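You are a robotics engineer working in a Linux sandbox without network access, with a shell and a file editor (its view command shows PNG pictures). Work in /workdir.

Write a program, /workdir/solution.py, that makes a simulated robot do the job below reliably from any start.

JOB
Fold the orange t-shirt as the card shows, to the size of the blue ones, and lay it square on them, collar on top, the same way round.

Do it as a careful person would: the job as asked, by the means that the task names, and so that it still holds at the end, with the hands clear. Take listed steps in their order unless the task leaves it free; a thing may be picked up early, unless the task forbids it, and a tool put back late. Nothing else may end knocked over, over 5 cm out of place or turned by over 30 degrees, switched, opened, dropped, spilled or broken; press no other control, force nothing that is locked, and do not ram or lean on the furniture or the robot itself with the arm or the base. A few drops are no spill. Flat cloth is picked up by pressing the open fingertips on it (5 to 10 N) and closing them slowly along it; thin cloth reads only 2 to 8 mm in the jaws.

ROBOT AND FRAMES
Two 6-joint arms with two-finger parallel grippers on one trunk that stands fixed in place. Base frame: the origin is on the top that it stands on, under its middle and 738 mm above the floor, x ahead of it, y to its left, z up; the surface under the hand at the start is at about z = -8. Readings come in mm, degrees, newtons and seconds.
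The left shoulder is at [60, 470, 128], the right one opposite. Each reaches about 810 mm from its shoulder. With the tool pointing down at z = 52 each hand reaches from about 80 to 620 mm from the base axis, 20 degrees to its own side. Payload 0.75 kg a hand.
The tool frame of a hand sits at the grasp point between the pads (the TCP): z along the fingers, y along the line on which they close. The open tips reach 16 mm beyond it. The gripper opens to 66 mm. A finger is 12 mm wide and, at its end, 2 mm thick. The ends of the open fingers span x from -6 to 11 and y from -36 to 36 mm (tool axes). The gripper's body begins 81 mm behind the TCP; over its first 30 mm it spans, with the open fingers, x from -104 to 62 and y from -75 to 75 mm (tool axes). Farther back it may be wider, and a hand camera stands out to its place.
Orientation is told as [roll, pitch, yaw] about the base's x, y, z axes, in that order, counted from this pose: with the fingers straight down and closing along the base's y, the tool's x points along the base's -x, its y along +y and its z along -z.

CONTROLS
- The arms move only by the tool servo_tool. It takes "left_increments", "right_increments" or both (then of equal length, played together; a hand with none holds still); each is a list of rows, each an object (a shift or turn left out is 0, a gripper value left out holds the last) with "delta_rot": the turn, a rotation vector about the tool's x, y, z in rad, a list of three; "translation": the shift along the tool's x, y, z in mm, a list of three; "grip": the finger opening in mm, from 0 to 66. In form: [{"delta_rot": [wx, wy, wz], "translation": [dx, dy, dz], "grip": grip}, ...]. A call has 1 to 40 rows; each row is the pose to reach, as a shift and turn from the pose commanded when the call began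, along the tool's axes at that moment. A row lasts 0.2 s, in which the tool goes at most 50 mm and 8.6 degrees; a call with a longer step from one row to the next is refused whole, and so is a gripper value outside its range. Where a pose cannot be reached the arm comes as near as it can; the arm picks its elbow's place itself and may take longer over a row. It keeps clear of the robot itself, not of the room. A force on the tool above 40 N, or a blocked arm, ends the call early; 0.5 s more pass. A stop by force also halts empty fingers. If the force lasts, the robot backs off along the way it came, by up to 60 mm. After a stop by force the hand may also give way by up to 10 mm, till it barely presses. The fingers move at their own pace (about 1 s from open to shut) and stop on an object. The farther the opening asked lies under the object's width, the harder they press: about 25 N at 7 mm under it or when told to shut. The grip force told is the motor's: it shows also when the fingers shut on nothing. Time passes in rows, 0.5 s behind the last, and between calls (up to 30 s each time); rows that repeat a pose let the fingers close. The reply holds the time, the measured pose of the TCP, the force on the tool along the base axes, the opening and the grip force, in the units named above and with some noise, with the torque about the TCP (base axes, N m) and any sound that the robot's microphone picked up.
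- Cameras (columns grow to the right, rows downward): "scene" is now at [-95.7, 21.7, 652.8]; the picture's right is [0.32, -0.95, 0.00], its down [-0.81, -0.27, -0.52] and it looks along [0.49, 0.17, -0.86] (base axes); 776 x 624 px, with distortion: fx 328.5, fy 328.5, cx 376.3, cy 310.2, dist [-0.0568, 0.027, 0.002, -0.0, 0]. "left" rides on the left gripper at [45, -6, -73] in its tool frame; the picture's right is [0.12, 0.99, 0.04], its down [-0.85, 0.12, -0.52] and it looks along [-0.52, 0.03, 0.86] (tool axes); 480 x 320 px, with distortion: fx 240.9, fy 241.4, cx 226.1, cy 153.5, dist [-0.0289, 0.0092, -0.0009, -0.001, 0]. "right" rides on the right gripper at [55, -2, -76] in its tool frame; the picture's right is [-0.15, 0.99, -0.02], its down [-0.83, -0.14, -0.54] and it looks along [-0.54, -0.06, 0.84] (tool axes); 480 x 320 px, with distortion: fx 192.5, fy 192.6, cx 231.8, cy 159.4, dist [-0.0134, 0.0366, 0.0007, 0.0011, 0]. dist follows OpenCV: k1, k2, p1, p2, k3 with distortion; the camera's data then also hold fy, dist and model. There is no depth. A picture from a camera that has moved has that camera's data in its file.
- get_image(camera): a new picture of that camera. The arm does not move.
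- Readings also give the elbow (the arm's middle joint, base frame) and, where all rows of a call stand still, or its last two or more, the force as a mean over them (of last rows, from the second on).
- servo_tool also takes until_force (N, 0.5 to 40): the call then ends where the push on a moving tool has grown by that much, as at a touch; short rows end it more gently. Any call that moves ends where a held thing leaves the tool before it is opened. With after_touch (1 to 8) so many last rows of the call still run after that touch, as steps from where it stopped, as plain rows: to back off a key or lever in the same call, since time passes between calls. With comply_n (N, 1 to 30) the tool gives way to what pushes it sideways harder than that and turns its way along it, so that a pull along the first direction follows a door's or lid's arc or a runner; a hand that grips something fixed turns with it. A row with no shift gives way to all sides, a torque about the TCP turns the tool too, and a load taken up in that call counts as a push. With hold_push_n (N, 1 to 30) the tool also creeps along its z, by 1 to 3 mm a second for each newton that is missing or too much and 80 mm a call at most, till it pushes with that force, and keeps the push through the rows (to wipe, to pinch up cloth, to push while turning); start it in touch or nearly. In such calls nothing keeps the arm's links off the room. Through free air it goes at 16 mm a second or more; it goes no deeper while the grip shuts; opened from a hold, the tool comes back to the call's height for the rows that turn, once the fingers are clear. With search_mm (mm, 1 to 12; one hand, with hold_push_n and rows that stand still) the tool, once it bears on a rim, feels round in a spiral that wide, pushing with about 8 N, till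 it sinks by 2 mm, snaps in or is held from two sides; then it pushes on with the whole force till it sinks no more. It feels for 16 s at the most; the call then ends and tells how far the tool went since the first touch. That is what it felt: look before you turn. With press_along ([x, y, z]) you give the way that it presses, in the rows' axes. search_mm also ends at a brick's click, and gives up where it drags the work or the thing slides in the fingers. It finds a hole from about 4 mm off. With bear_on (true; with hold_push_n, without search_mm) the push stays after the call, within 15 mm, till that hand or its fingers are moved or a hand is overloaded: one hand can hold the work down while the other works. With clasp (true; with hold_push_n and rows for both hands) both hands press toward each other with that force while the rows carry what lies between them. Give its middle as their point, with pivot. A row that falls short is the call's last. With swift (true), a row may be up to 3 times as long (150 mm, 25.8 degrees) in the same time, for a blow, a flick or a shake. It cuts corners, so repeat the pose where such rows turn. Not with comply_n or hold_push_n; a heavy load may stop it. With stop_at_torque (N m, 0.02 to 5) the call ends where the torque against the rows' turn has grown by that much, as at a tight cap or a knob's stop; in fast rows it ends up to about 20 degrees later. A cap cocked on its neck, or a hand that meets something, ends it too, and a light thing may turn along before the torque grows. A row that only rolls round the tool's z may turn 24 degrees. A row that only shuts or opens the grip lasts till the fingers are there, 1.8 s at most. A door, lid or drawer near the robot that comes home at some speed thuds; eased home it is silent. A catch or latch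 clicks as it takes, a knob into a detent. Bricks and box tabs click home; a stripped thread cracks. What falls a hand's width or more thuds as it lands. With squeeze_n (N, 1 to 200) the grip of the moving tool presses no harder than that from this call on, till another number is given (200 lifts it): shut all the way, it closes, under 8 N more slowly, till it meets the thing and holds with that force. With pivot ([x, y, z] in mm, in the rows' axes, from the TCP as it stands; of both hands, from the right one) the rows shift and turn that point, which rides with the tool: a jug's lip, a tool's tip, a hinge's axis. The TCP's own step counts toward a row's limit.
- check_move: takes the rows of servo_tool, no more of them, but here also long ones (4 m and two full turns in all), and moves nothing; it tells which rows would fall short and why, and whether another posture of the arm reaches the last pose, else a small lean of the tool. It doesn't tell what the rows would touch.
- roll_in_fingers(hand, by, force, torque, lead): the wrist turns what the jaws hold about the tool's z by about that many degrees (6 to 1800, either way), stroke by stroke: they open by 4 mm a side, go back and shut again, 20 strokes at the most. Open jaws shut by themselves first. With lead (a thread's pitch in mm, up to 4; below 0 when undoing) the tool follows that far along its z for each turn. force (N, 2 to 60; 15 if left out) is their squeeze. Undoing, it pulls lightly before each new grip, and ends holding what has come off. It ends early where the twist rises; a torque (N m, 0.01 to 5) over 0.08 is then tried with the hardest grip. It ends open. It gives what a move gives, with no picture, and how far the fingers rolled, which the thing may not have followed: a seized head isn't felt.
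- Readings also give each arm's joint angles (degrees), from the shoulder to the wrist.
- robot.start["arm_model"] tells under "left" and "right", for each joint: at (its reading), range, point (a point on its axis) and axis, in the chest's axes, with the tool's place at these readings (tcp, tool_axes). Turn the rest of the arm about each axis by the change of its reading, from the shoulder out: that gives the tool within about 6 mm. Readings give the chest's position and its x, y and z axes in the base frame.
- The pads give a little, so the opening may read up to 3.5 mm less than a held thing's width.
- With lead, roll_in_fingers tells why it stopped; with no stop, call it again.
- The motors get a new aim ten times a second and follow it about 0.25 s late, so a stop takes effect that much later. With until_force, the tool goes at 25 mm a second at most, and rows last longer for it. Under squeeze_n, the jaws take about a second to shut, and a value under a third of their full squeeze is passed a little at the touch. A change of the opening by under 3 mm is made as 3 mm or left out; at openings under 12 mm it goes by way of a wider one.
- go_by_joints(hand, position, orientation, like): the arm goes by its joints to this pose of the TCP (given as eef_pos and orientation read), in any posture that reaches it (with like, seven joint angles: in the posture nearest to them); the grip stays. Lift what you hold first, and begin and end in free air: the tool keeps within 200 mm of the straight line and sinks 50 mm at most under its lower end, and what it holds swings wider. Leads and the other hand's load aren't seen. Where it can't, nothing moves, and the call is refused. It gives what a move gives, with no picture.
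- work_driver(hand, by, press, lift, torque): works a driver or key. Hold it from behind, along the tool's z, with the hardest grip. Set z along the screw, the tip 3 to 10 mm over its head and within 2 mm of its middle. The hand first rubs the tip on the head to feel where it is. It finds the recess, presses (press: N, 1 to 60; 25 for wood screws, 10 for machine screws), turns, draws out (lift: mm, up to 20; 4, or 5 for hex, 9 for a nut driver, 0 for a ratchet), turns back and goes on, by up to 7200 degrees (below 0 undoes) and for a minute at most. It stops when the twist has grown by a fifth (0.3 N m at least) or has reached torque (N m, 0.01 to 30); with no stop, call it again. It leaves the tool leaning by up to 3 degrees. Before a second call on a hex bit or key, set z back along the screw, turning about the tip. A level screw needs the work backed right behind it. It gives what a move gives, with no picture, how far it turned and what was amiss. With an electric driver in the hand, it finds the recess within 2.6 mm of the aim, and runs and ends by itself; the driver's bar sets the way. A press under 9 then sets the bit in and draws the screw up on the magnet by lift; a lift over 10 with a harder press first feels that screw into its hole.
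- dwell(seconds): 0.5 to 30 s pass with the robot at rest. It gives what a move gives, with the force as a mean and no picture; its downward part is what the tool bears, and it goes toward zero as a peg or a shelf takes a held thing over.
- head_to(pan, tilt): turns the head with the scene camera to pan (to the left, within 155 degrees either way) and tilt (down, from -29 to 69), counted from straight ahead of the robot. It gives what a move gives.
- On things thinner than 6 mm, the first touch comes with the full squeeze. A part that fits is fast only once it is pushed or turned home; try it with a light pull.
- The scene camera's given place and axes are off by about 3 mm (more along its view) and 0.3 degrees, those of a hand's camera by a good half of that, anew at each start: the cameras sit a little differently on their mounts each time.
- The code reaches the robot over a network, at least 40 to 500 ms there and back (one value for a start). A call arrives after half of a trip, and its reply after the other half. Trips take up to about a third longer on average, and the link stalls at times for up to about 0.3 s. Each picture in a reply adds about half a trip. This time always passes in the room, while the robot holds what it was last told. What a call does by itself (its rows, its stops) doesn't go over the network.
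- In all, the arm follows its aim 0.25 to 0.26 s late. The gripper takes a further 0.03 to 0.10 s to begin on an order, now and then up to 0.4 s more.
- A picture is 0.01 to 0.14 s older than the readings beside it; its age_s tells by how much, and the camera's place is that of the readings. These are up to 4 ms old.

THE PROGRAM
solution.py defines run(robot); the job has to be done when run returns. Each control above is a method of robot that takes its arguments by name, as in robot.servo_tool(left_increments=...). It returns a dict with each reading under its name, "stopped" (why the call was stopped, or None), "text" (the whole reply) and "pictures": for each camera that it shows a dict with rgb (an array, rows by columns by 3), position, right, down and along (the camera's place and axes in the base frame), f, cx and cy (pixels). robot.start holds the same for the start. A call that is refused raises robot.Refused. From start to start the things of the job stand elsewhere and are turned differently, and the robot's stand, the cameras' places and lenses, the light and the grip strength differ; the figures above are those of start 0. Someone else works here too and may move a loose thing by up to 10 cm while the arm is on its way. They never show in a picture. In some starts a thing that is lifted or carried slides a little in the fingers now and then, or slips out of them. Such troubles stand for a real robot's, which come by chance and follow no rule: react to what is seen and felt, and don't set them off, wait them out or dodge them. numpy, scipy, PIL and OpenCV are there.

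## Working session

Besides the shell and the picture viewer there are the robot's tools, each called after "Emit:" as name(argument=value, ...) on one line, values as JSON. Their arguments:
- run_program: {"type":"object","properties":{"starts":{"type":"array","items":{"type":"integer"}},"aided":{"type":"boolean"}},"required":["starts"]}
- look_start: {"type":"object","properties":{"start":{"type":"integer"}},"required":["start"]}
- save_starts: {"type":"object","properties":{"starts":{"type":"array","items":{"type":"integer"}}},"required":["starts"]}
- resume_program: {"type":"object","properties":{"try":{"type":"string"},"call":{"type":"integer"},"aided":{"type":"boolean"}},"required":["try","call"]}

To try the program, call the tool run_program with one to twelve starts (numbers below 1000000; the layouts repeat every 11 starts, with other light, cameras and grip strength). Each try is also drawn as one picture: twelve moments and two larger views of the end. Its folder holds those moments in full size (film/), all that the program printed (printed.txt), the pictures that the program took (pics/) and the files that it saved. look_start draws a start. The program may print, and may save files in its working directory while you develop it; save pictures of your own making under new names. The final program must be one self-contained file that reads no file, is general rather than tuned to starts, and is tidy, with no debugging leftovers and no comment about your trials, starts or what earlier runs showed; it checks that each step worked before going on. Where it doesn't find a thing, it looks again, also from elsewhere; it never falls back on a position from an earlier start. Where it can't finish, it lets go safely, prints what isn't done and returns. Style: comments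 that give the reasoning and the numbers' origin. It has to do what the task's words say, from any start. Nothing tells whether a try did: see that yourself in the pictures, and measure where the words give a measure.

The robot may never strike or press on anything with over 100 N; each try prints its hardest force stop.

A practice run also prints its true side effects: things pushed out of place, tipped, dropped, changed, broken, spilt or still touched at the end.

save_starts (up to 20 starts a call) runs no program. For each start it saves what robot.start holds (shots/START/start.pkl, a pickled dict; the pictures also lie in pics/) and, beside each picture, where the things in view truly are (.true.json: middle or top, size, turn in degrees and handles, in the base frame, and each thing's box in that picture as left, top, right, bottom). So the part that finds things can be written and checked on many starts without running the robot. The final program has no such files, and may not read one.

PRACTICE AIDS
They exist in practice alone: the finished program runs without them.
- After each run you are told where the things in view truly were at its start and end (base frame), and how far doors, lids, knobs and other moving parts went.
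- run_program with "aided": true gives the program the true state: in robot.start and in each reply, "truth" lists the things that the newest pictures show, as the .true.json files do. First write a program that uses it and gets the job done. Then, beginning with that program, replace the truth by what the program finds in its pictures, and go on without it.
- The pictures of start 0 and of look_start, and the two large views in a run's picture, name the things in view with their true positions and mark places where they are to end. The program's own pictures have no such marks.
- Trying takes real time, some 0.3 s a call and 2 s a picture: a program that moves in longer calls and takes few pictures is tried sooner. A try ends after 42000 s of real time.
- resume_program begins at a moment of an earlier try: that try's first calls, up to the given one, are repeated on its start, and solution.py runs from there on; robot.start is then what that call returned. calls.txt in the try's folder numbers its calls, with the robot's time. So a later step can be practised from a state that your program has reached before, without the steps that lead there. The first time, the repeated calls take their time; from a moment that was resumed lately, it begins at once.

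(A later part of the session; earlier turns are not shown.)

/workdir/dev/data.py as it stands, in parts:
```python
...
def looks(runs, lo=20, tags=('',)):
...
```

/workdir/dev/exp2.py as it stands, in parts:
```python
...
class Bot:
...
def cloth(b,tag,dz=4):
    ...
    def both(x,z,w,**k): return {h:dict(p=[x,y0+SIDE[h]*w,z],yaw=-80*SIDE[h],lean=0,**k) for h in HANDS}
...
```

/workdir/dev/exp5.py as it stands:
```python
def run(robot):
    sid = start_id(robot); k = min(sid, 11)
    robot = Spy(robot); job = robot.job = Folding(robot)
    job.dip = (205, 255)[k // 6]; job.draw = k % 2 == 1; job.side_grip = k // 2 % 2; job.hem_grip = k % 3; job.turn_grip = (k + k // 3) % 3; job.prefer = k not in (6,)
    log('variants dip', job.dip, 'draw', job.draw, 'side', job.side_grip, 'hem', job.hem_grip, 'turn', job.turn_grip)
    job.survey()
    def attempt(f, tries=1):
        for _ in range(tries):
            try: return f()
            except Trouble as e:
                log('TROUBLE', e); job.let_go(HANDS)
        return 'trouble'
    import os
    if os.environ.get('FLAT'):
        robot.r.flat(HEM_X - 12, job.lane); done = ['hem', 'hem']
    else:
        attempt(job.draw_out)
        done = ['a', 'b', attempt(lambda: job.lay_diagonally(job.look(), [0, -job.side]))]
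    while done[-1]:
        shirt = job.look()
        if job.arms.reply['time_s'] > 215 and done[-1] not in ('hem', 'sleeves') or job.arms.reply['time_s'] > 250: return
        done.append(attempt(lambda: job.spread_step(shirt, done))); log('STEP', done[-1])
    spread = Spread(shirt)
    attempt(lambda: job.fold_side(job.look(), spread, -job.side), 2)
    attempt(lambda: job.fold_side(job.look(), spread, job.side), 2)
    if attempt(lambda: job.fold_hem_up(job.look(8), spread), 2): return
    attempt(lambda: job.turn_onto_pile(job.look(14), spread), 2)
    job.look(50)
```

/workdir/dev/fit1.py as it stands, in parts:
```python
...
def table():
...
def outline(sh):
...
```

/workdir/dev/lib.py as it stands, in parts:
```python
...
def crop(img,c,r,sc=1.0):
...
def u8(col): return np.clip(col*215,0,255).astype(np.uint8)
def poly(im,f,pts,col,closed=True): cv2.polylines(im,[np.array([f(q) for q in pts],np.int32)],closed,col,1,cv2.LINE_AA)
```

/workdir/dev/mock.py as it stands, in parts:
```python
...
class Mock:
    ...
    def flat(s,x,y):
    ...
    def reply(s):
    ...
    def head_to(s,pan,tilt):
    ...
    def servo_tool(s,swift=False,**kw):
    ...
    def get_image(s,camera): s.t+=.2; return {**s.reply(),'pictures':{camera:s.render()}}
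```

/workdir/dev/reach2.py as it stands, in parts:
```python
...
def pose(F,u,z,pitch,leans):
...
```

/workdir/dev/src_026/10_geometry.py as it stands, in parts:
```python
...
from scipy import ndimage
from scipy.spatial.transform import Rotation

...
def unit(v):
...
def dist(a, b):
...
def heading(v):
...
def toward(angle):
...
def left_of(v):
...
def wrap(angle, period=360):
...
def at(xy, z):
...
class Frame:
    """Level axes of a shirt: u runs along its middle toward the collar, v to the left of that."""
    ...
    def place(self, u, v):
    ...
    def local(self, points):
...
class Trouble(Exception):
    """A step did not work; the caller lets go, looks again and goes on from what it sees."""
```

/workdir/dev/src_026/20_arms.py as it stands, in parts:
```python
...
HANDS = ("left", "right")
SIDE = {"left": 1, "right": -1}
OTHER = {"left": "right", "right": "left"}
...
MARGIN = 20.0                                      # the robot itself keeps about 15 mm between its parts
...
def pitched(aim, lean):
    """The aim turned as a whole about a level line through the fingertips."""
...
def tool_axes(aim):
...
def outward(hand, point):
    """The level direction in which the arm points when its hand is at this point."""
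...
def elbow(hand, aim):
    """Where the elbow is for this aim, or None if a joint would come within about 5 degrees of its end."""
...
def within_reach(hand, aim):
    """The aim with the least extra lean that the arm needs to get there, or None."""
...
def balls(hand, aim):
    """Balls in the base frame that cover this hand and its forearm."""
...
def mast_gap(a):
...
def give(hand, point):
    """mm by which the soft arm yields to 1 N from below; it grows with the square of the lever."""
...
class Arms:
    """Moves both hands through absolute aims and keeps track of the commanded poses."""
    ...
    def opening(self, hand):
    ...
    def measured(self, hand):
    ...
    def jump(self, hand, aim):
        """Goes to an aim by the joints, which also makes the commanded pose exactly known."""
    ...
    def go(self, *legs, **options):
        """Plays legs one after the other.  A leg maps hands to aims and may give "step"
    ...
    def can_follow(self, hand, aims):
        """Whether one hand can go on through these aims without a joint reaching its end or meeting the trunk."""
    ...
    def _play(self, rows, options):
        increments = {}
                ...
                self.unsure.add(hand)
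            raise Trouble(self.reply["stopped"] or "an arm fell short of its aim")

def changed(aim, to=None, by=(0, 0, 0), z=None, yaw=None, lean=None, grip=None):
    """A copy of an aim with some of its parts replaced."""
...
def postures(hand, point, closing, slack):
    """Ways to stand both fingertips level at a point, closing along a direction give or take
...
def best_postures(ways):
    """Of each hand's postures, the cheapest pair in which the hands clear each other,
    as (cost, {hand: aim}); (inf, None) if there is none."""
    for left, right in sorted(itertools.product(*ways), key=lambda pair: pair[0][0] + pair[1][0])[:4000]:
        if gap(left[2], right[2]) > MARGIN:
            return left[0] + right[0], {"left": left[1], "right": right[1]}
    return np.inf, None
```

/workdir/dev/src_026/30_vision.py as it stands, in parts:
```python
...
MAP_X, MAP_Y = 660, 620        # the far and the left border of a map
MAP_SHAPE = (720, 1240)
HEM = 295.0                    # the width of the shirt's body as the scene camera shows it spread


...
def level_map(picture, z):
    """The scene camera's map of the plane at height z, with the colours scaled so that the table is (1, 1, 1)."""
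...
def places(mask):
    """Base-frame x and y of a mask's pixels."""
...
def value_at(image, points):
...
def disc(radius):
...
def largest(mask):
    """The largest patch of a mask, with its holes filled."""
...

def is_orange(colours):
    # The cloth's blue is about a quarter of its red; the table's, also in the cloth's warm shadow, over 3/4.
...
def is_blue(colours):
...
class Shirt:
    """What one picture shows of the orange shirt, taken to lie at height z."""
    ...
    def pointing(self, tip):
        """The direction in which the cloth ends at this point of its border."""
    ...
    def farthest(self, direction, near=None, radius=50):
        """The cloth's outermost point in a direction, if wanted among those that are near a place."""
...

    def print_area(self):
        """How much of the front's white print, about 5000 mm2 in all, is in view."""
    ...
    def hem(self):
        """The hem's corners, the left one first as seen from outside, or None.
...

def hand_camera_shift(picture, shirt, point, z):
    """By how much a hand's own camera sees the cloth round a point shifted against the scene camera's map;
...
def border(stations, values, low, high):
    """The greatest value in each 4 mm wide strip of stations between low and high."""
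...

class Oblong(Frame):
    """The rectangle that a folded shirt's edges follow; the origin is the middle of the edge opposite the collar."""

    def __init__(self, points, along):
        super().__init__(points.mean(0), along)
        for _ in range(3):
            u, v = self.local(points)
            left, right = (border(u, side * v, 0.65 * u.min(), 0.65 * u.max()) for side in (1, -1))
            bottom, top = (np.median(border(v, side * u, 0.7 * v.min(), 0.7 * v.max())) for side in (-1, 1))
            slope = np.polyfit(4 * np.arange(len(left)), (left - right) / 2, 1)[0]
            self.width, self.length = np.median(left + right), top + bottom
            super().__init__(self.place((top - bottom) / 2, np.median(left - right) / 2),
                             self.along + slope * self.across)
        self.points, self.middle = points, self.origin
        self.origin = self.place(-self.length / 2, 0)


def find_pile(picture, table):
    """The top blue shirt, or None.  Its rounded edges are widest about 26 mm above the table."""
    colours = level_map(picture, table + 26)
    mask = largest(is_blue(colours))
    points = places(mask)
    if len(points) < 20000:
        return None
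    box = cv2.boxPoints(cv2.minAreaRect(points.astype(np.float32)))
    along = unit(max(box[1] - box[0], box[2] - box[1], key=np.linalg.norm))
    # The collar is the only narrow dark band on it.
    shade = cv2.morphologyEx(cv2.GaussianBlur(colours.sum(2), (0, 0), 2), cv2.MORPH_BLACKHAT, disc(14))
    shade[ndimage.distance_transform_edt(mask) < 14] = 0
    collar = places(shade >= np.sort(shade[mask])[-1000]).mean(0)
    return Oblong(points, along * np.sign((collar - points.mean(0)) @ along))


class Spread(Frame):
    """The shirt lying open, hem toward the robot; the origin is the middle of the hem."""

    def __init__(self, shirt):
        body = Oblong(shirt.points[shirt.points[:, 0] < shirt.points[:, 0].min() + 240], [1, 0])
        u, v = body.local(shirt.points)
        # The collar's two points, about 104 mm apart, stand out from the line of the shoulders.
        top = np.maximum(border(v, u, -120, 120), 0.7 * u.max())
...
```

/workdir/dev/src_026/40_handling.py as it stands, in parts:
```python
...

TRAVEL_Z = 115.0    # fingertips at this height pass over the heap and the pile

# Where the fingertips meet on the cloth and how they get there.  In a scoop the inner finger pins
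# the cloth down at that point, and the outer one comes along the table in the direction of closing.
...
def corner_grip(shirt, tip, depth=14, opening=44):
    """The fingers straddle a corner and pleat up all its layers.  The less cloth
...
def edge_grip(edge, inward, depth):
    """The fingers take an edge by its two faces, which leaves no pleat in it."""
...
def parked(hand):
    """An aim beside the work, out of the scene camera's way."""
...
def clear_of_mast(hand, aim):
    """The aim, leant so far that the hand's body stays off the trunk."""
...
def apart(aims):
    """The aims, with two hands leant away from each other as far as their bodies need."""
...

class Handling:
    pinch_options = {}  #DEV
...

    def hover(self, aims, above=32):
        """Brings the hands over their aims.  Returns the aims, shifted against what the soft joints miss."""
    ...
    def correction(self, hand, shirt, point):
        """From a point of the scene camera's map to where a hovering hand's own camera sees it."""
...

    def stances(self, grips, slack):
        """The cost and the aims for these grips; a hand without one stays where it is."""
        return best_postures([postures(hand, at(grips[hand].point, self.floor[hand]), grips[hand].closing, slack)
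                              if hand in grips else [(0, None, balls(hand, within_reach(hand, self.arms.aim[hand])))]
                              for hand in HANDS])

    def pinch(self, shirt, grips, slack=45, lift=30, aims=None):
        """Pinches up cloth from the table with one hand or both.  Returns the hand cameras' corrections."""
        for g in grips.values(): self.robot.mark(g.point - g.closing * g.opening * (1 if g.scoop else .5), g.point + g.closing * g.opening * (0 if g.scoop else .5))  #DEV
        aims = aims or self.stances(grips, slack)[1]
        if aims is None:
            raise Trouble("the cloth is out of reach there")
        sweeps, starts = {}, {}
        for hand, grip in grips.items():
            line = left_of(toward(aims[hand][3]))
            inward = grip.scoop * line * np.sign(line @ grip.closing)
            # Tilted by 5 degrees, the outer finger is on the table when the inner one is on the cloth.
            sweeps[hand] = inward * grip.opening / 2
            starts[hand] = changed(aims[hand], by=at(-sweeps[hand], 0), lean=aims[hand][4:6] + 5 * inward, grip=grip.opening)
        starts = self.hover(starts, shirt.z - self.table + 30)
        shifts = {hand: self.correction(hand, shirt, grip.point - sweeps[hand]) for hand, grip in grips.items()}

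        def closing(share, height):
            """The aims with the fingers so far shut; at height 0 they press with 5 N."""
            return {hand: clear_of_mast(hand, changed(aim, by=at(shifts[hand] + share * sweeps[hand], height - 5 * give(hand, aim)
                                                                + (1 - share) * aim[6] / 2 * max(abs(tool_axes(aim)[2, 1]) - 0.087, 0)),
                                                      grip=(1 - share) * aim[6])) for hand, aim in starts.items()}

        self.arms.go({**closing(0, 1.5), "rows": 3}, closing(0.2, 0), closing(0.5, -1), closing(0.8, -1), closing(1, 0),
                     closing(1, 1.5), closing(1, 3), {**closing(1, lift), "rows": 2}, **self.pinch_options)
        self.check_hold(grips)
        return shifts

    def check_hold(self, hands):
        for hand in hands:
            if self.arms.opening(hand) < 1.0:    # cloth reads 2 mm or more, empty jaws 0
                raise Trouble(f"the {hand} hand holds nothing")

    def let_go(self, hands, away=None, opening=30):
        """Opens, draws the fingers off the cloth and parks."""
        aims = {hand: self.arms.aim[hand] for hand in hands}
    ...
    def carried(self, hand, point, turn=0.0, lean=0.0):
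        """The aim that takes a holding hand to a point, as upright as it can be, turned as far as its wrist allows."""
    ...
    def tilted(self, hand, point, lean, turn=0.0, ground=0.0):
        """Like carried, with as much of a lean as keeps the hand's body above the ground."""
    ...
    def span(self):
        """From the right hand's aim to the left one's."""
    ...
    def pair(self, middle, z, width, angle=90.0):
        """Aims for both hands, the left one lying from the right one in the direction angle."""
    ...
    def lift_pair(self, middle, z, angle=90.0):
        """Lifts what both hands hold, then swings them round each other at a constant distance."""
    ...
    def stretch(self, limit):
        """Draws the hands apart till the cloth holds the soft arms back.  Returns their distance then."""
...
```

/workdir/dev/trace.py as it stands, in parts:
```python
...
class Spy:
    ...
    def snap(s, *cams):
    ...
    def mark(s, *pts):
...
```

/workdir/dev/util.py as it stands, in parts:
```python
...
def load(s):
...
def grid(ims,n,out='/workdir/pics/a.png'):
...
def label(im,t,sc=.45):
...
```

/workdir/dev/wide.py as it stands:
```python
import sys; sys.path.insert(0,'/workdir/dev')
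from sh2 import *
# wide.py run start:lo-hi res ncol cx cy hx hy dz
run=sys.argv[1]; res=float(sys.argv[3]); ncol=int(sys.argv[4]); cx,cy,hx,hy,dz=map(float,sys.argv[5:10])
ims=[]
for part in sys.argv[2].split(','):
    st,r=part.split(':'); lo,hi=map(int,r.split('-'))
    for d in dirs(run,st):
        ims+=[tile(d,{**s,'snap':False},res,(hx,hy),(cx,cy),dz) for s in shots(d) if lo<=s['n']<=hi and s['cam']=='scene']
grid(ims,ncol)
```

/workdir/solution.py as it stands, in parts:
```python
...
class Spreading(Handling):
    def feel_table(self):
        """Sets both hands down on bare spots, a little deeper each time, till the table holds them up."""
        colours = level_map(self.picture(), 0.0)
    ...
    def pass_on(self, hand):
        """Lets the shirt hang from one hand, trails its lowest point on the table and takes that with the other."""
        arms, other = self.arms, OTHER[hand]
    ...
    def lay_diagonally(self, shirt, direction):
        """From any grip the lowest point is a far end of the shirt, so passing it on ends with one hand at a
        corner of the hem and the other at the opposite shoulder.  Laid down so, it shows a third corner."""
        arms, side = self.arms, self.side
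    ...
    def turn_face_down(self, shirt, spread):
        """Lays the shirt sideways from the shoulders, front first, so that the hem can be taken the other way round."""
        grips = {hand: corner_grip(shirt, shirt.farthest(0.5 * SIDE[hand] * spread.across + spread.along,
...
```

```bash
cd /workdir && python3 - <<'E'
import re
s=open('src/30_vision.py').read()
s=s.replace('''HEM = 295.0                    # the width of the shirt's body as the scene camera shows it spread
''','''PILE_HEIGHT = 40.0             # two folded shirts
# Half the outline of the open shirt as the scene camera shows it, as (u, v) from the middle of the hem:
# corner of the hem, armpit, the sleeve's two corners, shoulder, point and middle of the collar.
HALF_PATTERN = np.array([(0, 153), (250, 150), (247, 192), (335, 235), (392, 135), (428, 51), (419, 0)], float)
''')
a=s.index('    def print_area(self):'); b=s.index('def hand_camera_shift')
s=s[:a]+'''    def white_print(self):
        """The points of the white print on the front, about 5000 mm2 in all, that are in view."""
        return places(largest(self.mask & ~self.orange & (self.colours.min(2) > 0.6)))


'''+s[b:]
s=s.replace('''def is_orange(colours):''','''def outline(mask):
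    """Points 10 mm apart round a patch, and the heading of the outward normal at each."""
    contour = max(cv2.findContours(mask.astype(np.uint8), cv2.RETR_EXTERNAL, cv2.CHAIN_APPROX_NONE)[0], key=len)
    points = ndimage.gaussian_filter1d([MAP_X, MAP_Y] - contour[:, 0, ::-1].astype(float), 4, axis=0, mode="wrap")
    steps = np.roll(points, -1, 0) - points
    run = np.cumsum(np.linalg.norm(steps, axis=1))
    picks = np.searchsorted(run, np.arange(0, run[-1], 10))
    return points[picks], heading(steps[picks].T) - 90


def is_orange(colours):''')
open('src/30_vision.py','w').write(s)
open('/tmp/pat.py','w').write('''

def pattern_scores():
    """How well an outline point with its normal speaks for a pose of the pattern, over a 4 mm, 5 degree grid.
    Cloth that lies folded or rumpled may fall short of the pattern, but it cannot reach beyond it."""
    inside = np.zeros((260, 260), np.uint8)
    corners = np.vstack([HALF_PATTERN, HALF_PATTERN[-2::-1] * [1, -1]]) - [216, 0]
    cv2.fillPoly(inside, [np.round(corners[:, ::-1] / 4 + 130).astype(np.int32)], 1)
    beyond = 4 * (ndimage.distance_transform_edt(1 - inside) - np.maximum(ndimage.distance_transform_edt(inside) - 1, 0))
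    normals = heading(np.gradient(ndimage.gaussian_filter(beyond, 1.5)))
    aligned = np.exp(-(wrap(normals[..., None] - 5 * np.arange(72)) / 22) ** 2)
    near = np.exp(-(beyond / np.where(beyond < 0, 16, 9)) ** 2)
    penalty = np.clip((beyond - 6) / 12, 0, 4)
    penalty[138:176, 64:197] *= 0.2    # the sleeves may lie drawn out further
    return (near[..., None] * aligned - penalty[..., None]).astype(np.float32)


# Two corners of the cloth, the left one first as seen from outside their edge, and how far they miss the pattern's.
Corners = namedtuple("Corners", "left right miss")


class Pattern(Frame):
    """The pose of the open shirt's outline that best fits the cloth, also where a part of it is folded over."""
    scores = pattern_scores()

    def __init__(self, shirt):
        (points, normals), middle = outline(shirt.mask), shirt.points.mean(0)
        shifts = np.array(list(itertools.product(range(-24, 25, 2), repeat=2)))
        fits = []
        for angle in range(0, 360, 5):
            cells = np.round(np.column_stack(Frame(middle, toward(angle)).local(points)) / 4).astype(int)
            cells = np.clip(cells + 130 + shifts[:, None], 0, 259)
            sums = self.scores[cells[..., 0], cells[..., 1], np.round((normals - angle) / 5).astype(int) % 72].sum(1)
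            fits.append((sums.max(), angle, shifts[sums.argmax()]))
        self.score, angle, shift = max(fits)
        super().__init__(Frame(middle, toward(angle)).place(*(-4 * shift - [216, 0])), toward(angle))
        self.hem = self.corners(shirt, HALF_PATTERN[0], (-1, 1), (1, -1))
        self.shoulders = self.corners(shirt, HALF_PATTERN[4], (1, 0.45), (-1, 1))
        white = shirt.white_print()    # it shows elsewhere than on the chest where a flap of a face-down shirt is turned up
        self.face_up = len(white) > 300 and dist(white.mean(0), self.place(270, 0)) < 70

    def corners(self, shirt, point, out, sides):
        aims = [self.place(point[0], side * point[1]) for side in sides]
        found = [shirt.farthest(out[0] * self.along + side * out[1] * self.across, aim, 18) for side, aim in zip(sides, aims)]
        return Corners(*found, value_at(shirt.distance, aims).max())
''')
E
cat /tmp/pat.py >> src/30_vision.py && cd dev && cat > fit3.py <<'E'
from data import *
ims=[]
for s in looks(sys.argv[1]):
    sh=Shirt(load(s),s['z']+4)
    if not int(sys.argv[2])*1000<=sh.area<int(sys.argv[3])*1000: continue
    F=Pattern(sh)
    im,f=crop(u8(sh.colours),sh.points.mean(0),280,.33)
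    poly(im,f,[F.place(*q) for q in np.vstack([HALF_PATTERN, HALF_PATTERN[-2::-1] * [1, -1]])],(0,0,255))
    for q in s['T']['own_corners'][:2]: cv2.circle(im,f(q),2,(255,0,0),-1)
    for q in F.hem[:2]: cv2.circle(im,f(q),5,(255,0,255),1)
    for q in F.shoulders[:2]: cv2.circle(im,f(q),5,(0,170,0),1)
    im=label(im,f"{sh.area//1000}k s{F.score:.0f} h{F.hem.miss:.0f} s{F.shoulders.miss:.0f} {'UP'*int(F.face_up)}",.45); ims.append((F.score,im))
ims.sort(key=lambda x:-x[0]); grid([i for _,i in ims][:50],10); print(len(ims))
E
python3 fit3.py 011 55 121
```

```text
53
```

View /workdir/pics/a.png

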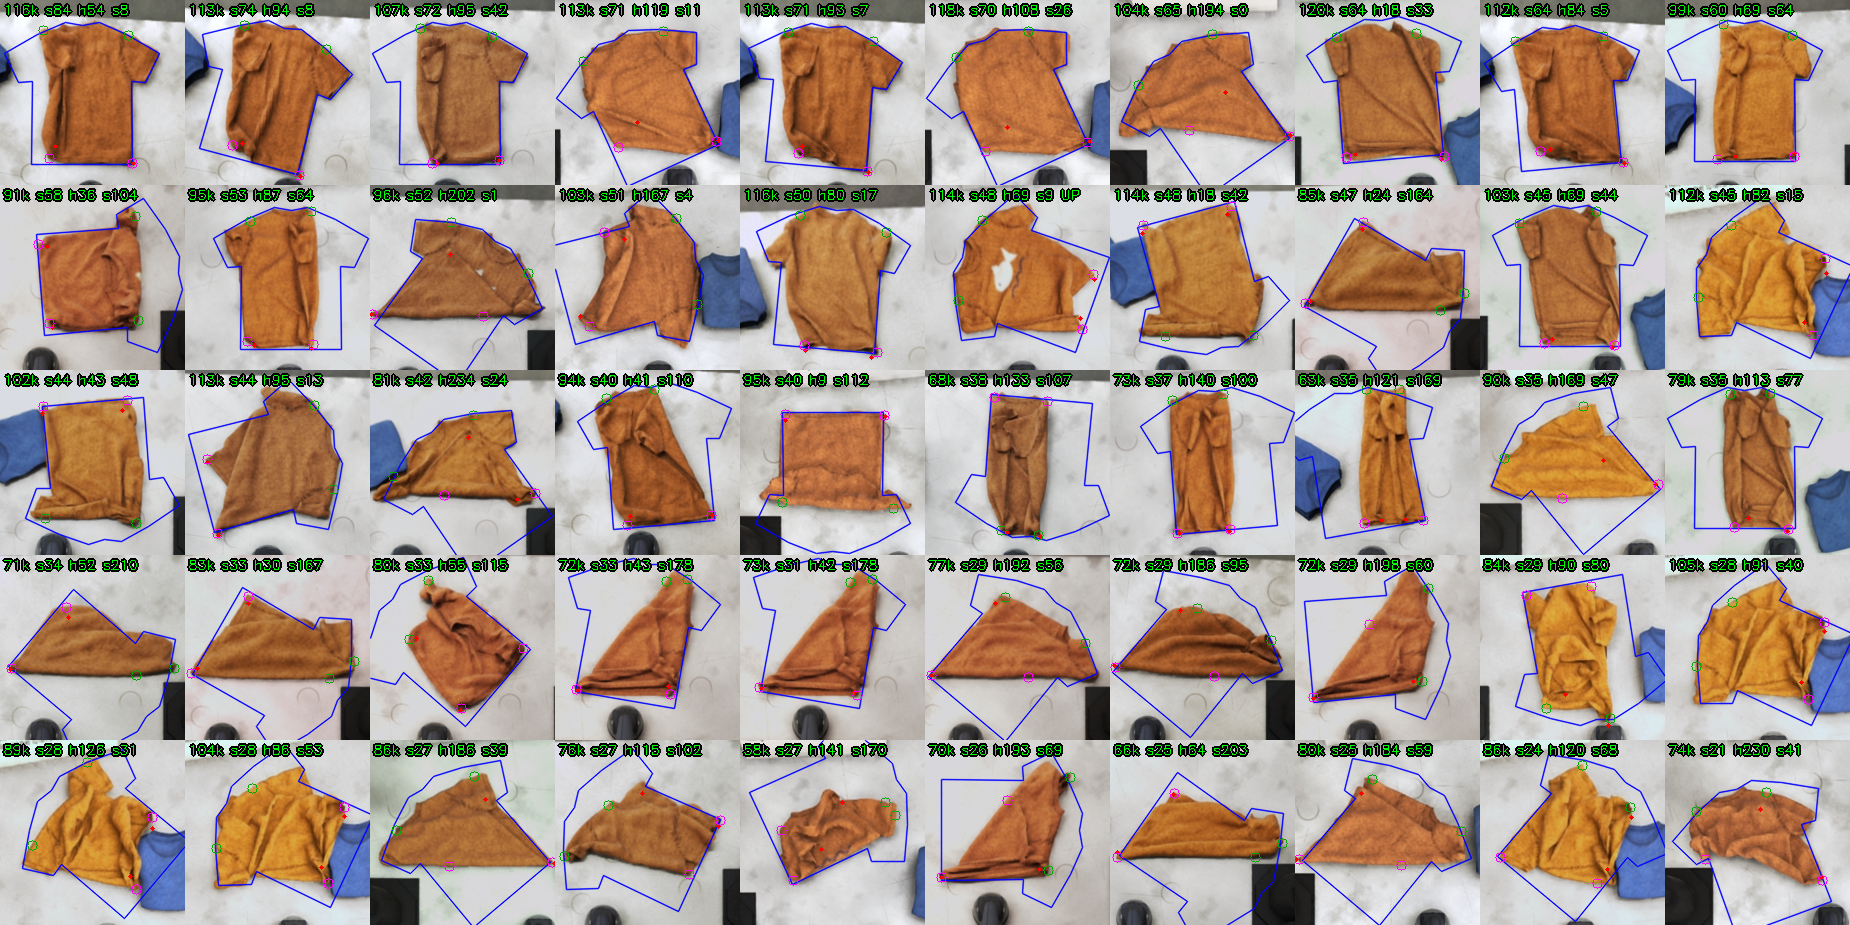

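```bash
cd /workdir && grep -h "contact\|^pile\|TROUBLE\|servo body |" runs/024_start6/log.txt runs/025_start6/log.txt runs/022_start6/log.txt | cut -c1-260; python3 - <<'E'
import json,numpy as np
for st in list(range(11))+[11,15,17]:
    th=json.load(open(f'/workdir/shots/{st}/pics/000_scene.true.json'))['things']
    print(st,[(t['name'][:14],[int(x) for x in t['centre'][:2]]) for t in th])
E
```

```text
142 t=248.7 r=38 servo body | r [216. -11.8 40.2 31.7 -0.9 -2.5 47.9] g0 F[ 0 1 -6]
144 t=257.6 r=109 servo body | r [295.3 38.2 3.7 31.7 1. 2.2 47.8] g0 F[ 0 -1 13]
145 t=258.6 r=119 servo body | r [292.2 31.4 33.9 31.6 0.5 1. 47.9] g0 F[ 0 0 -7]
146 t=261.4 r=125 servo body | r [ 328.2 -152. 18.9 90.5 -5.5 44.5 65.9] g0 F[2 2 5]
contact [312.3 483.4] (np.float64(87.07231840721435), np.float64(-89.7607136631583))
115 t=215.2 r=203 servo body | l [279.5 313.3 -1.4 -47.2 15.1 -18. 64.8] g0 F[ 1 -2 -2]
TROUBLE stopped in row 24 (left hand): the force on the tool passed its limit at 41 N (the readings are from after the stop); the commanded pose is now the measured one
119 t=206.1 r=4 servo body | l [297.7 374.3 64.4 -89.5 -0.3 0.2 64.6] g0 F[1 0 3]
120 t=207.3 r=6 servo body | l [298.5 373.9 25.7 -89.8 -0.1 0.2 64.6] g0 F[2 0 7]
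121 t=208.2 r=9 servo body | l [298.6 373.7 18. -89.8 -0. 0.2 64.6] g0 F[2 1 8]
122 t=209.0 r=12 servo body | l [299.5 372.6 12.3 -89.9 0.2 0.1 64.6] g0 F[ 2 0 11]
124 t=211.2 r=23 servo body | l [305.8 244.6 10.8 -88.9 0.4 0.6 64.7] g0 F[-3 12 14]
126 t=217.5 r=43 servo body | l [298.9 439.1 222.1 -0.5 -1.2 0.2 51.6] g0 F[ 0 -2 -6] | r [304.4 3.3 5. 149.8 0.1 -0.1 63.6] g0 F[2 3 9]
128 t=220.5 r=91 servo body | r [300.2 5.5 3.3 61.1 0.1 -0. 63.7] g0 F[-2 -2 6]
130 t=223.6 r=138 servo body | r [306.5 1.8 2.1 -29.2 0.2 -0.3 63.7] g0 F[4 4 8]
0 [('orange t-shirt', [190, 219]), ('folded blue t-', [224, -185]), ('folded blue t-', [230, -190]), ('clothes peg bo', [790, -413])]
1 [('orange t-shirt', [172, 118]), ('folded blue t-', [262, -213]), ('folded blue t-', [269, -219]), ('clothes peg bo', [763, -483])]
2 [('orange t-shirt', [322, -84]), ('folded blue t-', [297, 303]), ('folded blue t-', [289, 306])]
3 [('orange t-shirt', [327, -115]), ('folded blue t-', [337, 285]), ('folded blue t-', [329, 287])]
4 [('orange t-shirt', [270, 207]), ('clothes peg bo', [752, -453]), ('folded blue t-', [133, -166]), ('folded blue t-', [140, -170])]
5 [('orange t-shirt', [314, -116]), ('folded blue t-', [357, 276]), ('folded blue t-', [356, 284])]
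6 [('orange t-shirt', [270, 3]), ('folded blue t-', [293, 385]), ('folded blue t-', [287, 390])]
7 [('orange t-shirt', [252, 54]), ('folding card', [693, -21]), ('folded blue t-', [310, -434]), ('folded blue t-', [318, -436])]
8 [('orange t-shirt', [264, 207]), ('clothes peg bo', [742, -438]), ('folded blue t-', [187, -200]), ('folded blue t-', [191, -207]), ('folding card', [674, 180])]
9 [('orange t-shirt', [308, -261]), ('folded blue t-', [266, 215]), ('folded blue t-', [258, 213])]
10 [('orange t-shirt', [298, -19]), ('folded blue t-', [422, 362]), ('folded blue t-', [413, 362])]
11 [('orange t-shirt', [190, 219]), ('folded blue t-', [224, -185]), ('folded blue t-', [230, -190]), ('clothes peg bo', [790, -413]), ('folding card', [648, 192])]
15 [('orange t-shirt', [270, 207]), ('clothes peg bo', [752, -453]), ('folded blue t-', [133, -166]), ('folded blue t-', [140, -170])]
17 [('orange t-shirt', [270, 3]), ('folded blue t-', [293, 385]), ('folded blue t-', [287, 390])]
```

```bash
cd /workdir && tail -n 7 runs/023_start6/log.txt | cut -c1-300; tail -n 12 runs/024_start6/log.txt | cut -c1-200; python3 dev/wide.py 024,025 6:114-160 2.2 6 300 200 230 340 26
```

```text
136 t=233.3 r=12 servo body | l [308. 288.6 -4.6 -90.8 -0.6 0.3 64.6] g0 F[ 7 -8 0]
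137 t=None r=13 get_i body [[370, 71, 18], [384, 22, 12], [341, -45, 4], [269, -42, 0], [378, 35, 19]] open 0.24 top 48.0
138 t=237.9 r=22 servo body | l [298.8 438.8 221.2 -0.3 -1.4 0.3 49. ] g0 F[ 0 -2 -6] | r [ 322.9 -155. 13.8 89.8 -6. 44.5 66. ] g0 F[-8 -5 4]
139 t=None r=23 get_i body
140 t=242.4 r=26 servo body.park | r [ 298.7 -438.5 222. 0.2 -1.7 -0. 49. ] g0 F[ 1 1 -6]
141 t=None r=27 get_i body [[370, 71, 18], [384, 22, 12], [341, -45, 4], [269, -42, 0], [378, 35, 19]] open 0.24 top 48.0
{'name': 'folded blue t-shirt', 'centre': [299.0, 372.0, 23.0], 'corners': [[191.0, 301.0, 18.0], [414.0, 310.0, 20.0], [410.0, 444.0, 27.0], [207.0, 458.0, 32.0]], 'top_z': 37.0}
142 t=248.7 r=38 servo body | r [216. -11.8 40.2 31.7 -0.9 -2.5 47.9] g0 F[ 0 1 -6]
143 t=None r=40 get_i body [[370, 72, 18], [384, 22, 12], [341, -45, 4], [269, -42, 0], [376, 36, 18]] open 0.25 top 37.0
{'name': 'orange t-shirt', 'centre': [295.0, -7.0, 9.0], 'corners': [[284.0, -128.0, 1.0], [433.0, 16.0, 7.0], [346.0, 105.0, 14.0], [180.0, 18.0, 1.0]], 'top_z': 37.0, 'own_corners': [[370.0, 72.0, 1
144 t=257.6 r=109 servo body | r [295.3 38.2 3.7 31.7 1. 2.2 47.8] g0 F[ 0 -1 13]
145 t=258.6 r=119 servo body | r [292.2 31.4 33.9 31.6 0.5 1. 47.9] g0 F[ 0 0 -7]
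146 t=261.4 r=125 servo body | r [ 328.2 -152. 18.9 90.5 -5.5 44.5 65.9] g0 F[2 2 5]
147 t=None r=126 get_i body
148 t=265.5 r=129 servo body.park | r [ 297. -439.4 221.7 0.4 -1.6 0.2 49.9] g0 F[ 0 -1 -8]
149 t=None r=130 get_i body [[369, 77, 10], [384, 24, 6], [341, -43, 5], [270, -42, 0], [374, 40, 8]] open 0.26 top 34.0
{'name': 'orange t-shirt', 'centre': [296.0, -6.0, 8.0], 'corners': [[285.0, -128.0, 2.0], [435.0, 14.0, 5.0], [353.0, 109.0, 7.0], [181.0, 26.0, 10.0]], 'top_z': 34.0, 'own_corners': [[369.0, 77.0, 1
```

View /workdir/pics/a.png

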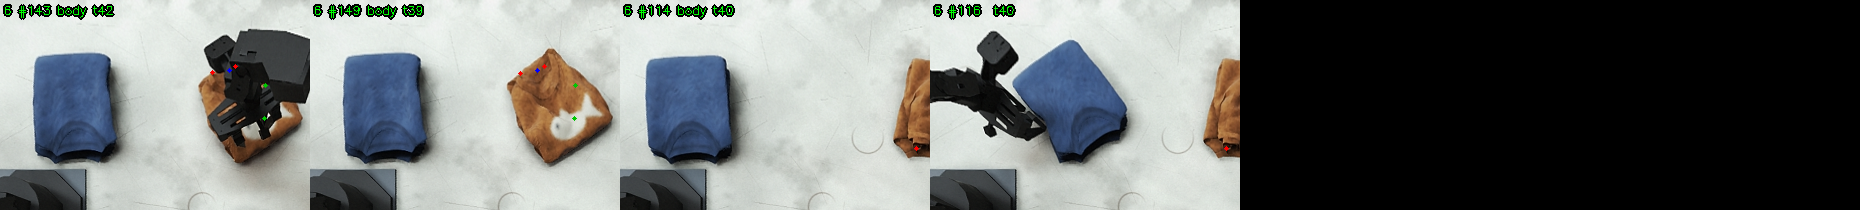

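```bash
cd /workdir && python3 - <<'E'
s=open('src/10_geometry.py').read()
s=s.replace('''looks again and goes on from what it sees."""
''','''looks again and goes on from what it sees."""


class Slip(Trouble):
    """The robot stopped because cloth left the fingers."""
''')
open('src/10_geometry.py','w').write(s)

s=open('src/20_arms.py').read()
s=s.replace('''            raise Trouble(self.reply["stopped"] or "an arm fell short of its aim")''','''            why = self.reply["stopped"] or "an arm fell short of its aim"
            raise Slip(why) if "left the tool" in why else Trouble(why)''')
open('src/20_arms.py','w').write(s)

s=open('src/30_vision.py').read()
a=s.index('class Oblong(Frame):'); b=s.index('def pattern_scores')
s=s[:a]+'''class Oblong(Frame):
    """The rectangle that a folded shirt's edges follow; the origin is the middle of the edge opposite the collar."""

    def __init__(self, points, along, by_sides=True):
        super().__init__(points.mean(0), along)
        for _ in range(3):
            u, v = self.local(points)
            left, right = (border(u, side * v, 0.65 * u.min(), 0.65 * u.max()) for side in (1, -1))
            bottom, top = (np.median(border(v, side * u, 0.7 * v.min(), 0.7 * v.max())) for side in (-1, 1))
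            slope = np.polyfit(4 * np.arange(len(left)), (left - right) / 2, 1)[0] if by_sides else 0
            self.width, self.length = np.median(left + right), top + bottom
            super().__init__(self.place((top - bottom) / 2, np.median(left - right) / 2),
                             self.along + slope * self.across)
        self.points, self.middle = points, self.origin
        self.origin = self.place(-self.length / 2, 0)


def squared(mask, angle):
    """The oblong of a nearly square patch, turned as all four of its edges are, within 45 degrees of an angle."""
    mean = np.angle(np.exp(4j * np.radians(outline(mask)[1] - angle)).sum(), deg=True) / 4
    return Oblong(places(mask), toward(angle + mean), by_sides=False)


def find_pile(picture, table):
    """The top blue shirt, or None.  Its rounded edges are widest about 26 mm above the table."""
    colours = level_map(picture, table + 26)
    mask = largest(is_blue(colours))
    points = places(mask)
    if len(points) < 25000:    # it covers about 37000 mm2
        return None
    box = cv2.boxPoints(cv2.minAreaRect(points.astype(np.float32)))
    along = unit(max(box[1] - box[0], box[2] - box[1], key=np.linalg.norm))
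    # The collar is the only narrow dark band on it.
    shade = cv2.morphologyEx(cv2.GaussianBlur(colours.sum(2), (0, 0), 2), cv2.MORPH_BLACKHAT, disc(14))
    shade[ndimage.distance_transform_edt(mask) < 14] = 0
    collar = places(shade >= np.sort(shade[mask])[-1000]).mean(0)
    return Oblong(points, along * np.sign((collar - points.mean(0)) @ along))


def find_stack(picture, table, angle):
    """The pile with the orange shirt on it, which hides the collar that tells the way round."""
    mask = largest(is_blue(level_map(picture, table + 20)) | is_orange(level_map(picture, table + PILE_HEIGHT + 14)))
    return squared(mask, angle) if mask.sum() > 25000 else None


class Spread(Frame):
    """The shirt lying open, hem toward the robot; the origin is the middle of the hem."""

    def __init__(self, shirt):
        body = Oblong(shirt.points[shirt.points[:, 0] < shirt.points[:, 0].min() + 240], [1, 0])
        u, v = body.local(shirt.points)
        # The collar's two points stand out from the line of the shoulders.  So may a pleat, hence the pull to the middle.
        top = np.maximum(border(v, u, -120, 120), 0.7 * u.max())
        peaks = np.minimum(np.subtract(*(ndimage.gaussian_filter1d(top, blur, mode="nearest") for blur in (1, 4))), 2.5)
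        offsets = np.arange(-34, 35, 4)
        neck = offsets[np.argmax(peaks[8:26] + peaks[34:52] - (offsets / 14) ** 2)]
        self.width, self.length = body.width, np.median(top[22:38])
        super().__init__(body.origin, body.place(self.length, neck) - body.origin)
        v = self.local(shirt.points)[1]
        self.sleeve = min(v.max(), -v.min())    # how far the shorter sleeve reaches from the middle
        marks = [(8, 0), (8, 75), (10, 143), (80, 150), (160, 150), (240, 150), (320, 150), (380, 135), (405, 85)]
        self.missing = value_at(shirt.distance, [self.place(u, side * v) for u, v in marks for side in (1, -1)]).max()


'''+s[b:]
s=s.replace('''        self.hem = self.corners(shirt, HALF_PATTERN[0], (-1, 1), (1, -1))
        self.shoulders = self.corners(shirt, HALF_PATTERN[4], (1, 0.45), (-1, 1))
''','''        self.hem = self.corners(shirt, HALF_PATTERN[0], (-1, 1), 40)
        self.shoulders = self.corners(shirt, HALF_PATTERN[4], (1, 0.45), 18)
''')
a=s.index('    def corners(self, shirt, point')
s=s[:a]+'''    def corners(self, shirt, point, out, radius):
        """The cloth's outermost points near a point of the pattern and near its mirror image."""
        aims = {side: self.place(point[0], side * point[1]) for side in (-out[0], out[0])}
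        found = [shirt.farthest(out[0] * self.along + side * out[1] * self.across, aim, radius) for side, aim in aims.items()]
        return Corners(*found, value_at(shirt.distance, list(aims.values())).max())


'''
open('src/30_vision.py','w').write(s)

s=open('src/40_handling.py').read()
s=s.replace('''TRAVEL_Z = 115.0    # fingertips at this height pass over the heap and the pile
''','''TRAVEL_Z = 115.0    # fingertips at this height pass over the heap and the pile
HEAD_TILT = 54      # so the scene camera shows the whole table
''')
a=s.index('class Handling:'); b=s.index('    def hover(self')
s=s[:a]+'''def facing(hand, point, z, inward, opening, lean=26):
    """The aim of one of two hands that work close together: the fingers close across the line between
    the hands and point inward along it, which keeps the hands' bodies apart."""
    yaw = wrap(heading(inward) + 90 * SIDE[hand]) - 90 * SIDE[hand]
    return np.array([*point, z, yaw, *(lean * inward), opening])


class Handling:
    def __init__(self, robot):
        self.robot = robot
        self.arms = Arms(robot)
        self.table = 0.0    # height of the table
        self.floor = {hand: 0.0 for hand in HANDS}    # the same, as each arm reads it
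        self.pile = None    # the blue shirts, as last seen

    def picture(self, camera="scene"):
        return self.robot.get_image(camera=camera)["pictures"][camera]

    def search(self, find, name):
        """What a function finds in a new picture; if it finds nothing, the head looks again from other angles."""
        found = find(self.picture())
        for pan in (35, -35, 0):
            if found is None:
                self.robot.head_to(pan=pan, tilt=HEAD_TILT)
                found = find(self.picture())
                self.robot.head_to(pan=0, tilt=HEAD_TILT)
        if found is None:
            raise Trouble(f"{name} is not in view")
        return found

    def look(self, height=4):
        """The shirt as it lies now, its border taken to be this far above the table."""
        def find(picture):
            shirt = Shirt(picture, self.table + height)
            return shirt if shirt.area > 8000 else None    # even as a heap it covers over 15000 mm2

        return self.search(find, "the orange shirt")

    def travel(self, aims):
        """Takes empty hands up and through free air; by the joints where a straight way would twist an arm too far."""
        arms = self.arms
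        rise = {hand: changed(arms.aim[hand], z=TRAVEL_Z) for hand in aims if arms.aim[hand][2] < TRAVEL_Z - 30}
        smooth = {hand: aim for hand, aim in aims.items() if arms.can_follow(hand, [rise.get(hand, arms.aim[hand]), aim])}
        if rise or smooth:
            arms.go(rise, smooth)
        for hand, aim in aims.items():
            if hand in arms.unsure or hand not in smooth:
                arms.jump(hand, clear_of_mast(hand, aim))

    def park(self, hands=HANDS):
        self.travel({hand: parked(hand) for hand in hands})

    def recover(self):
        """Sets down what the hands hold and parks them."""
        arms = self.arms
        try:
            high = [hand for hand in HANDS if arms.aim[hand][6] == 0 and arms.opening(hand) >= 1 and arms.aim[hand][2] > 100]
            if high:
                self.park([hand for hand in HANDS if hand not in high])
                arms.go(apart({hand: self.carried(hand, at(arms.aim[hand], 80)) for hand in high}))
            self.let_go(HANDS)
        except (Trouble, self.robot.Refused):
            # Backing off along the fingers needs no knowledge of the pose.
            rows = [{"translation": [0, 0, -back], "grip": 40} for back in (2, 4, 30, 60)]
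            self.robot.servo_tool(left_increments=rows, right_increments=rows)
            for hand in HANDS:
                arms.aim[hand][6] = 40
                arms.jump(hand, parked(hand))

    def attempt(self, step, *arguments, tries=3):
        """Does a step that begins with a new look; if it goes wrong, lets go and does it again."""
        for tries_left in reversed(range(tries)):
            try:
                return step(*arguments)
            except (Trouble, self.robot.Refused) as trouble:
                log('TROUBLE', step.__name__, trouble)  #DEV
                self.recover()
                if not tries_left:
                    raise Trouble(str(trouble)) from trouble

'''+s[b:]
a=s.index('    def stances(self'); b=s.index('    def check_hold(self')
s=s[:a]+'''    def stances(self, grips, slack):
        """The best aims for these grips, or None; a hand without a grip stays where it is."""
        if any(grip.point[0] < 80 or dist(self.pile.points, grip.point).min() < 35 for grip in grips.values()):
            return None
        return best_postures([postures(hand, at(grips[hand].point, self.floor[hand]), grips[hand].closing, slack)
                              if hand in grips else [(0, None, balls(hand, within_reach(hand, self.arms.aim[hand])))]
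                              for hand in HANDS])

    def pinch(self, shirt, grips, slack=45, lift=30, aims=None):
        """Pinches up cloth from the table with one hand or both.  Returns the hand cameras' corrections."""
        for g in grips.values(): self.robot.mark(g.point - g.closing * g.opening * (1 if g.scoop else .5), g.point + g.closing * g.opening * (0 if g.scoop else .5))  #DEV
        aims = aims or self.stances(grips, slack)
        if aims is None:
            raise Trouble("the cloth is out of reach there")
        sweeps, starts = {}, {}
        for hand, grip in grips.items():
            line = left_of(toward(aims[hand][3]))
            inward = grip.scoop * line * np.sign(line @ grip.closing)
            # Tilted by 5 degrees, the outer finger is on the table when the inner one is on the cloth.
            sweeps[hand] = inward * grip.opening / 2
            starts[hand] = changed(aims[hand], by=at(-sweeps[hand], 0), lean=aims[hand][4:6] + 5 * inward, grip=grip.opening)
        starts = self.hover(starts, shirt.z - self.table + 30)
        if shirt.z - self.table < 10:
            shifts = {hand: self.correction(hand, shirt, grip.point - sweeps[hand]) for hand, grip in grips.items()}
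        else:
            # A thick edge looks different from each camera, so here only the scene camera checks that nothing has moved.
            shifts = {hand: np.zeros(2) for hand in grips}
            if value_at(shirt.distance, self.look(shirt.z - self.table).points).max() > 12:
                raise Trouble("the shirt is not where it was seen")

        def closing(share, height):
            """The aims with the fingers so far shut; at height 0 they press with 5 N."""
            legs = {}
            for hand, aim in starts.items():
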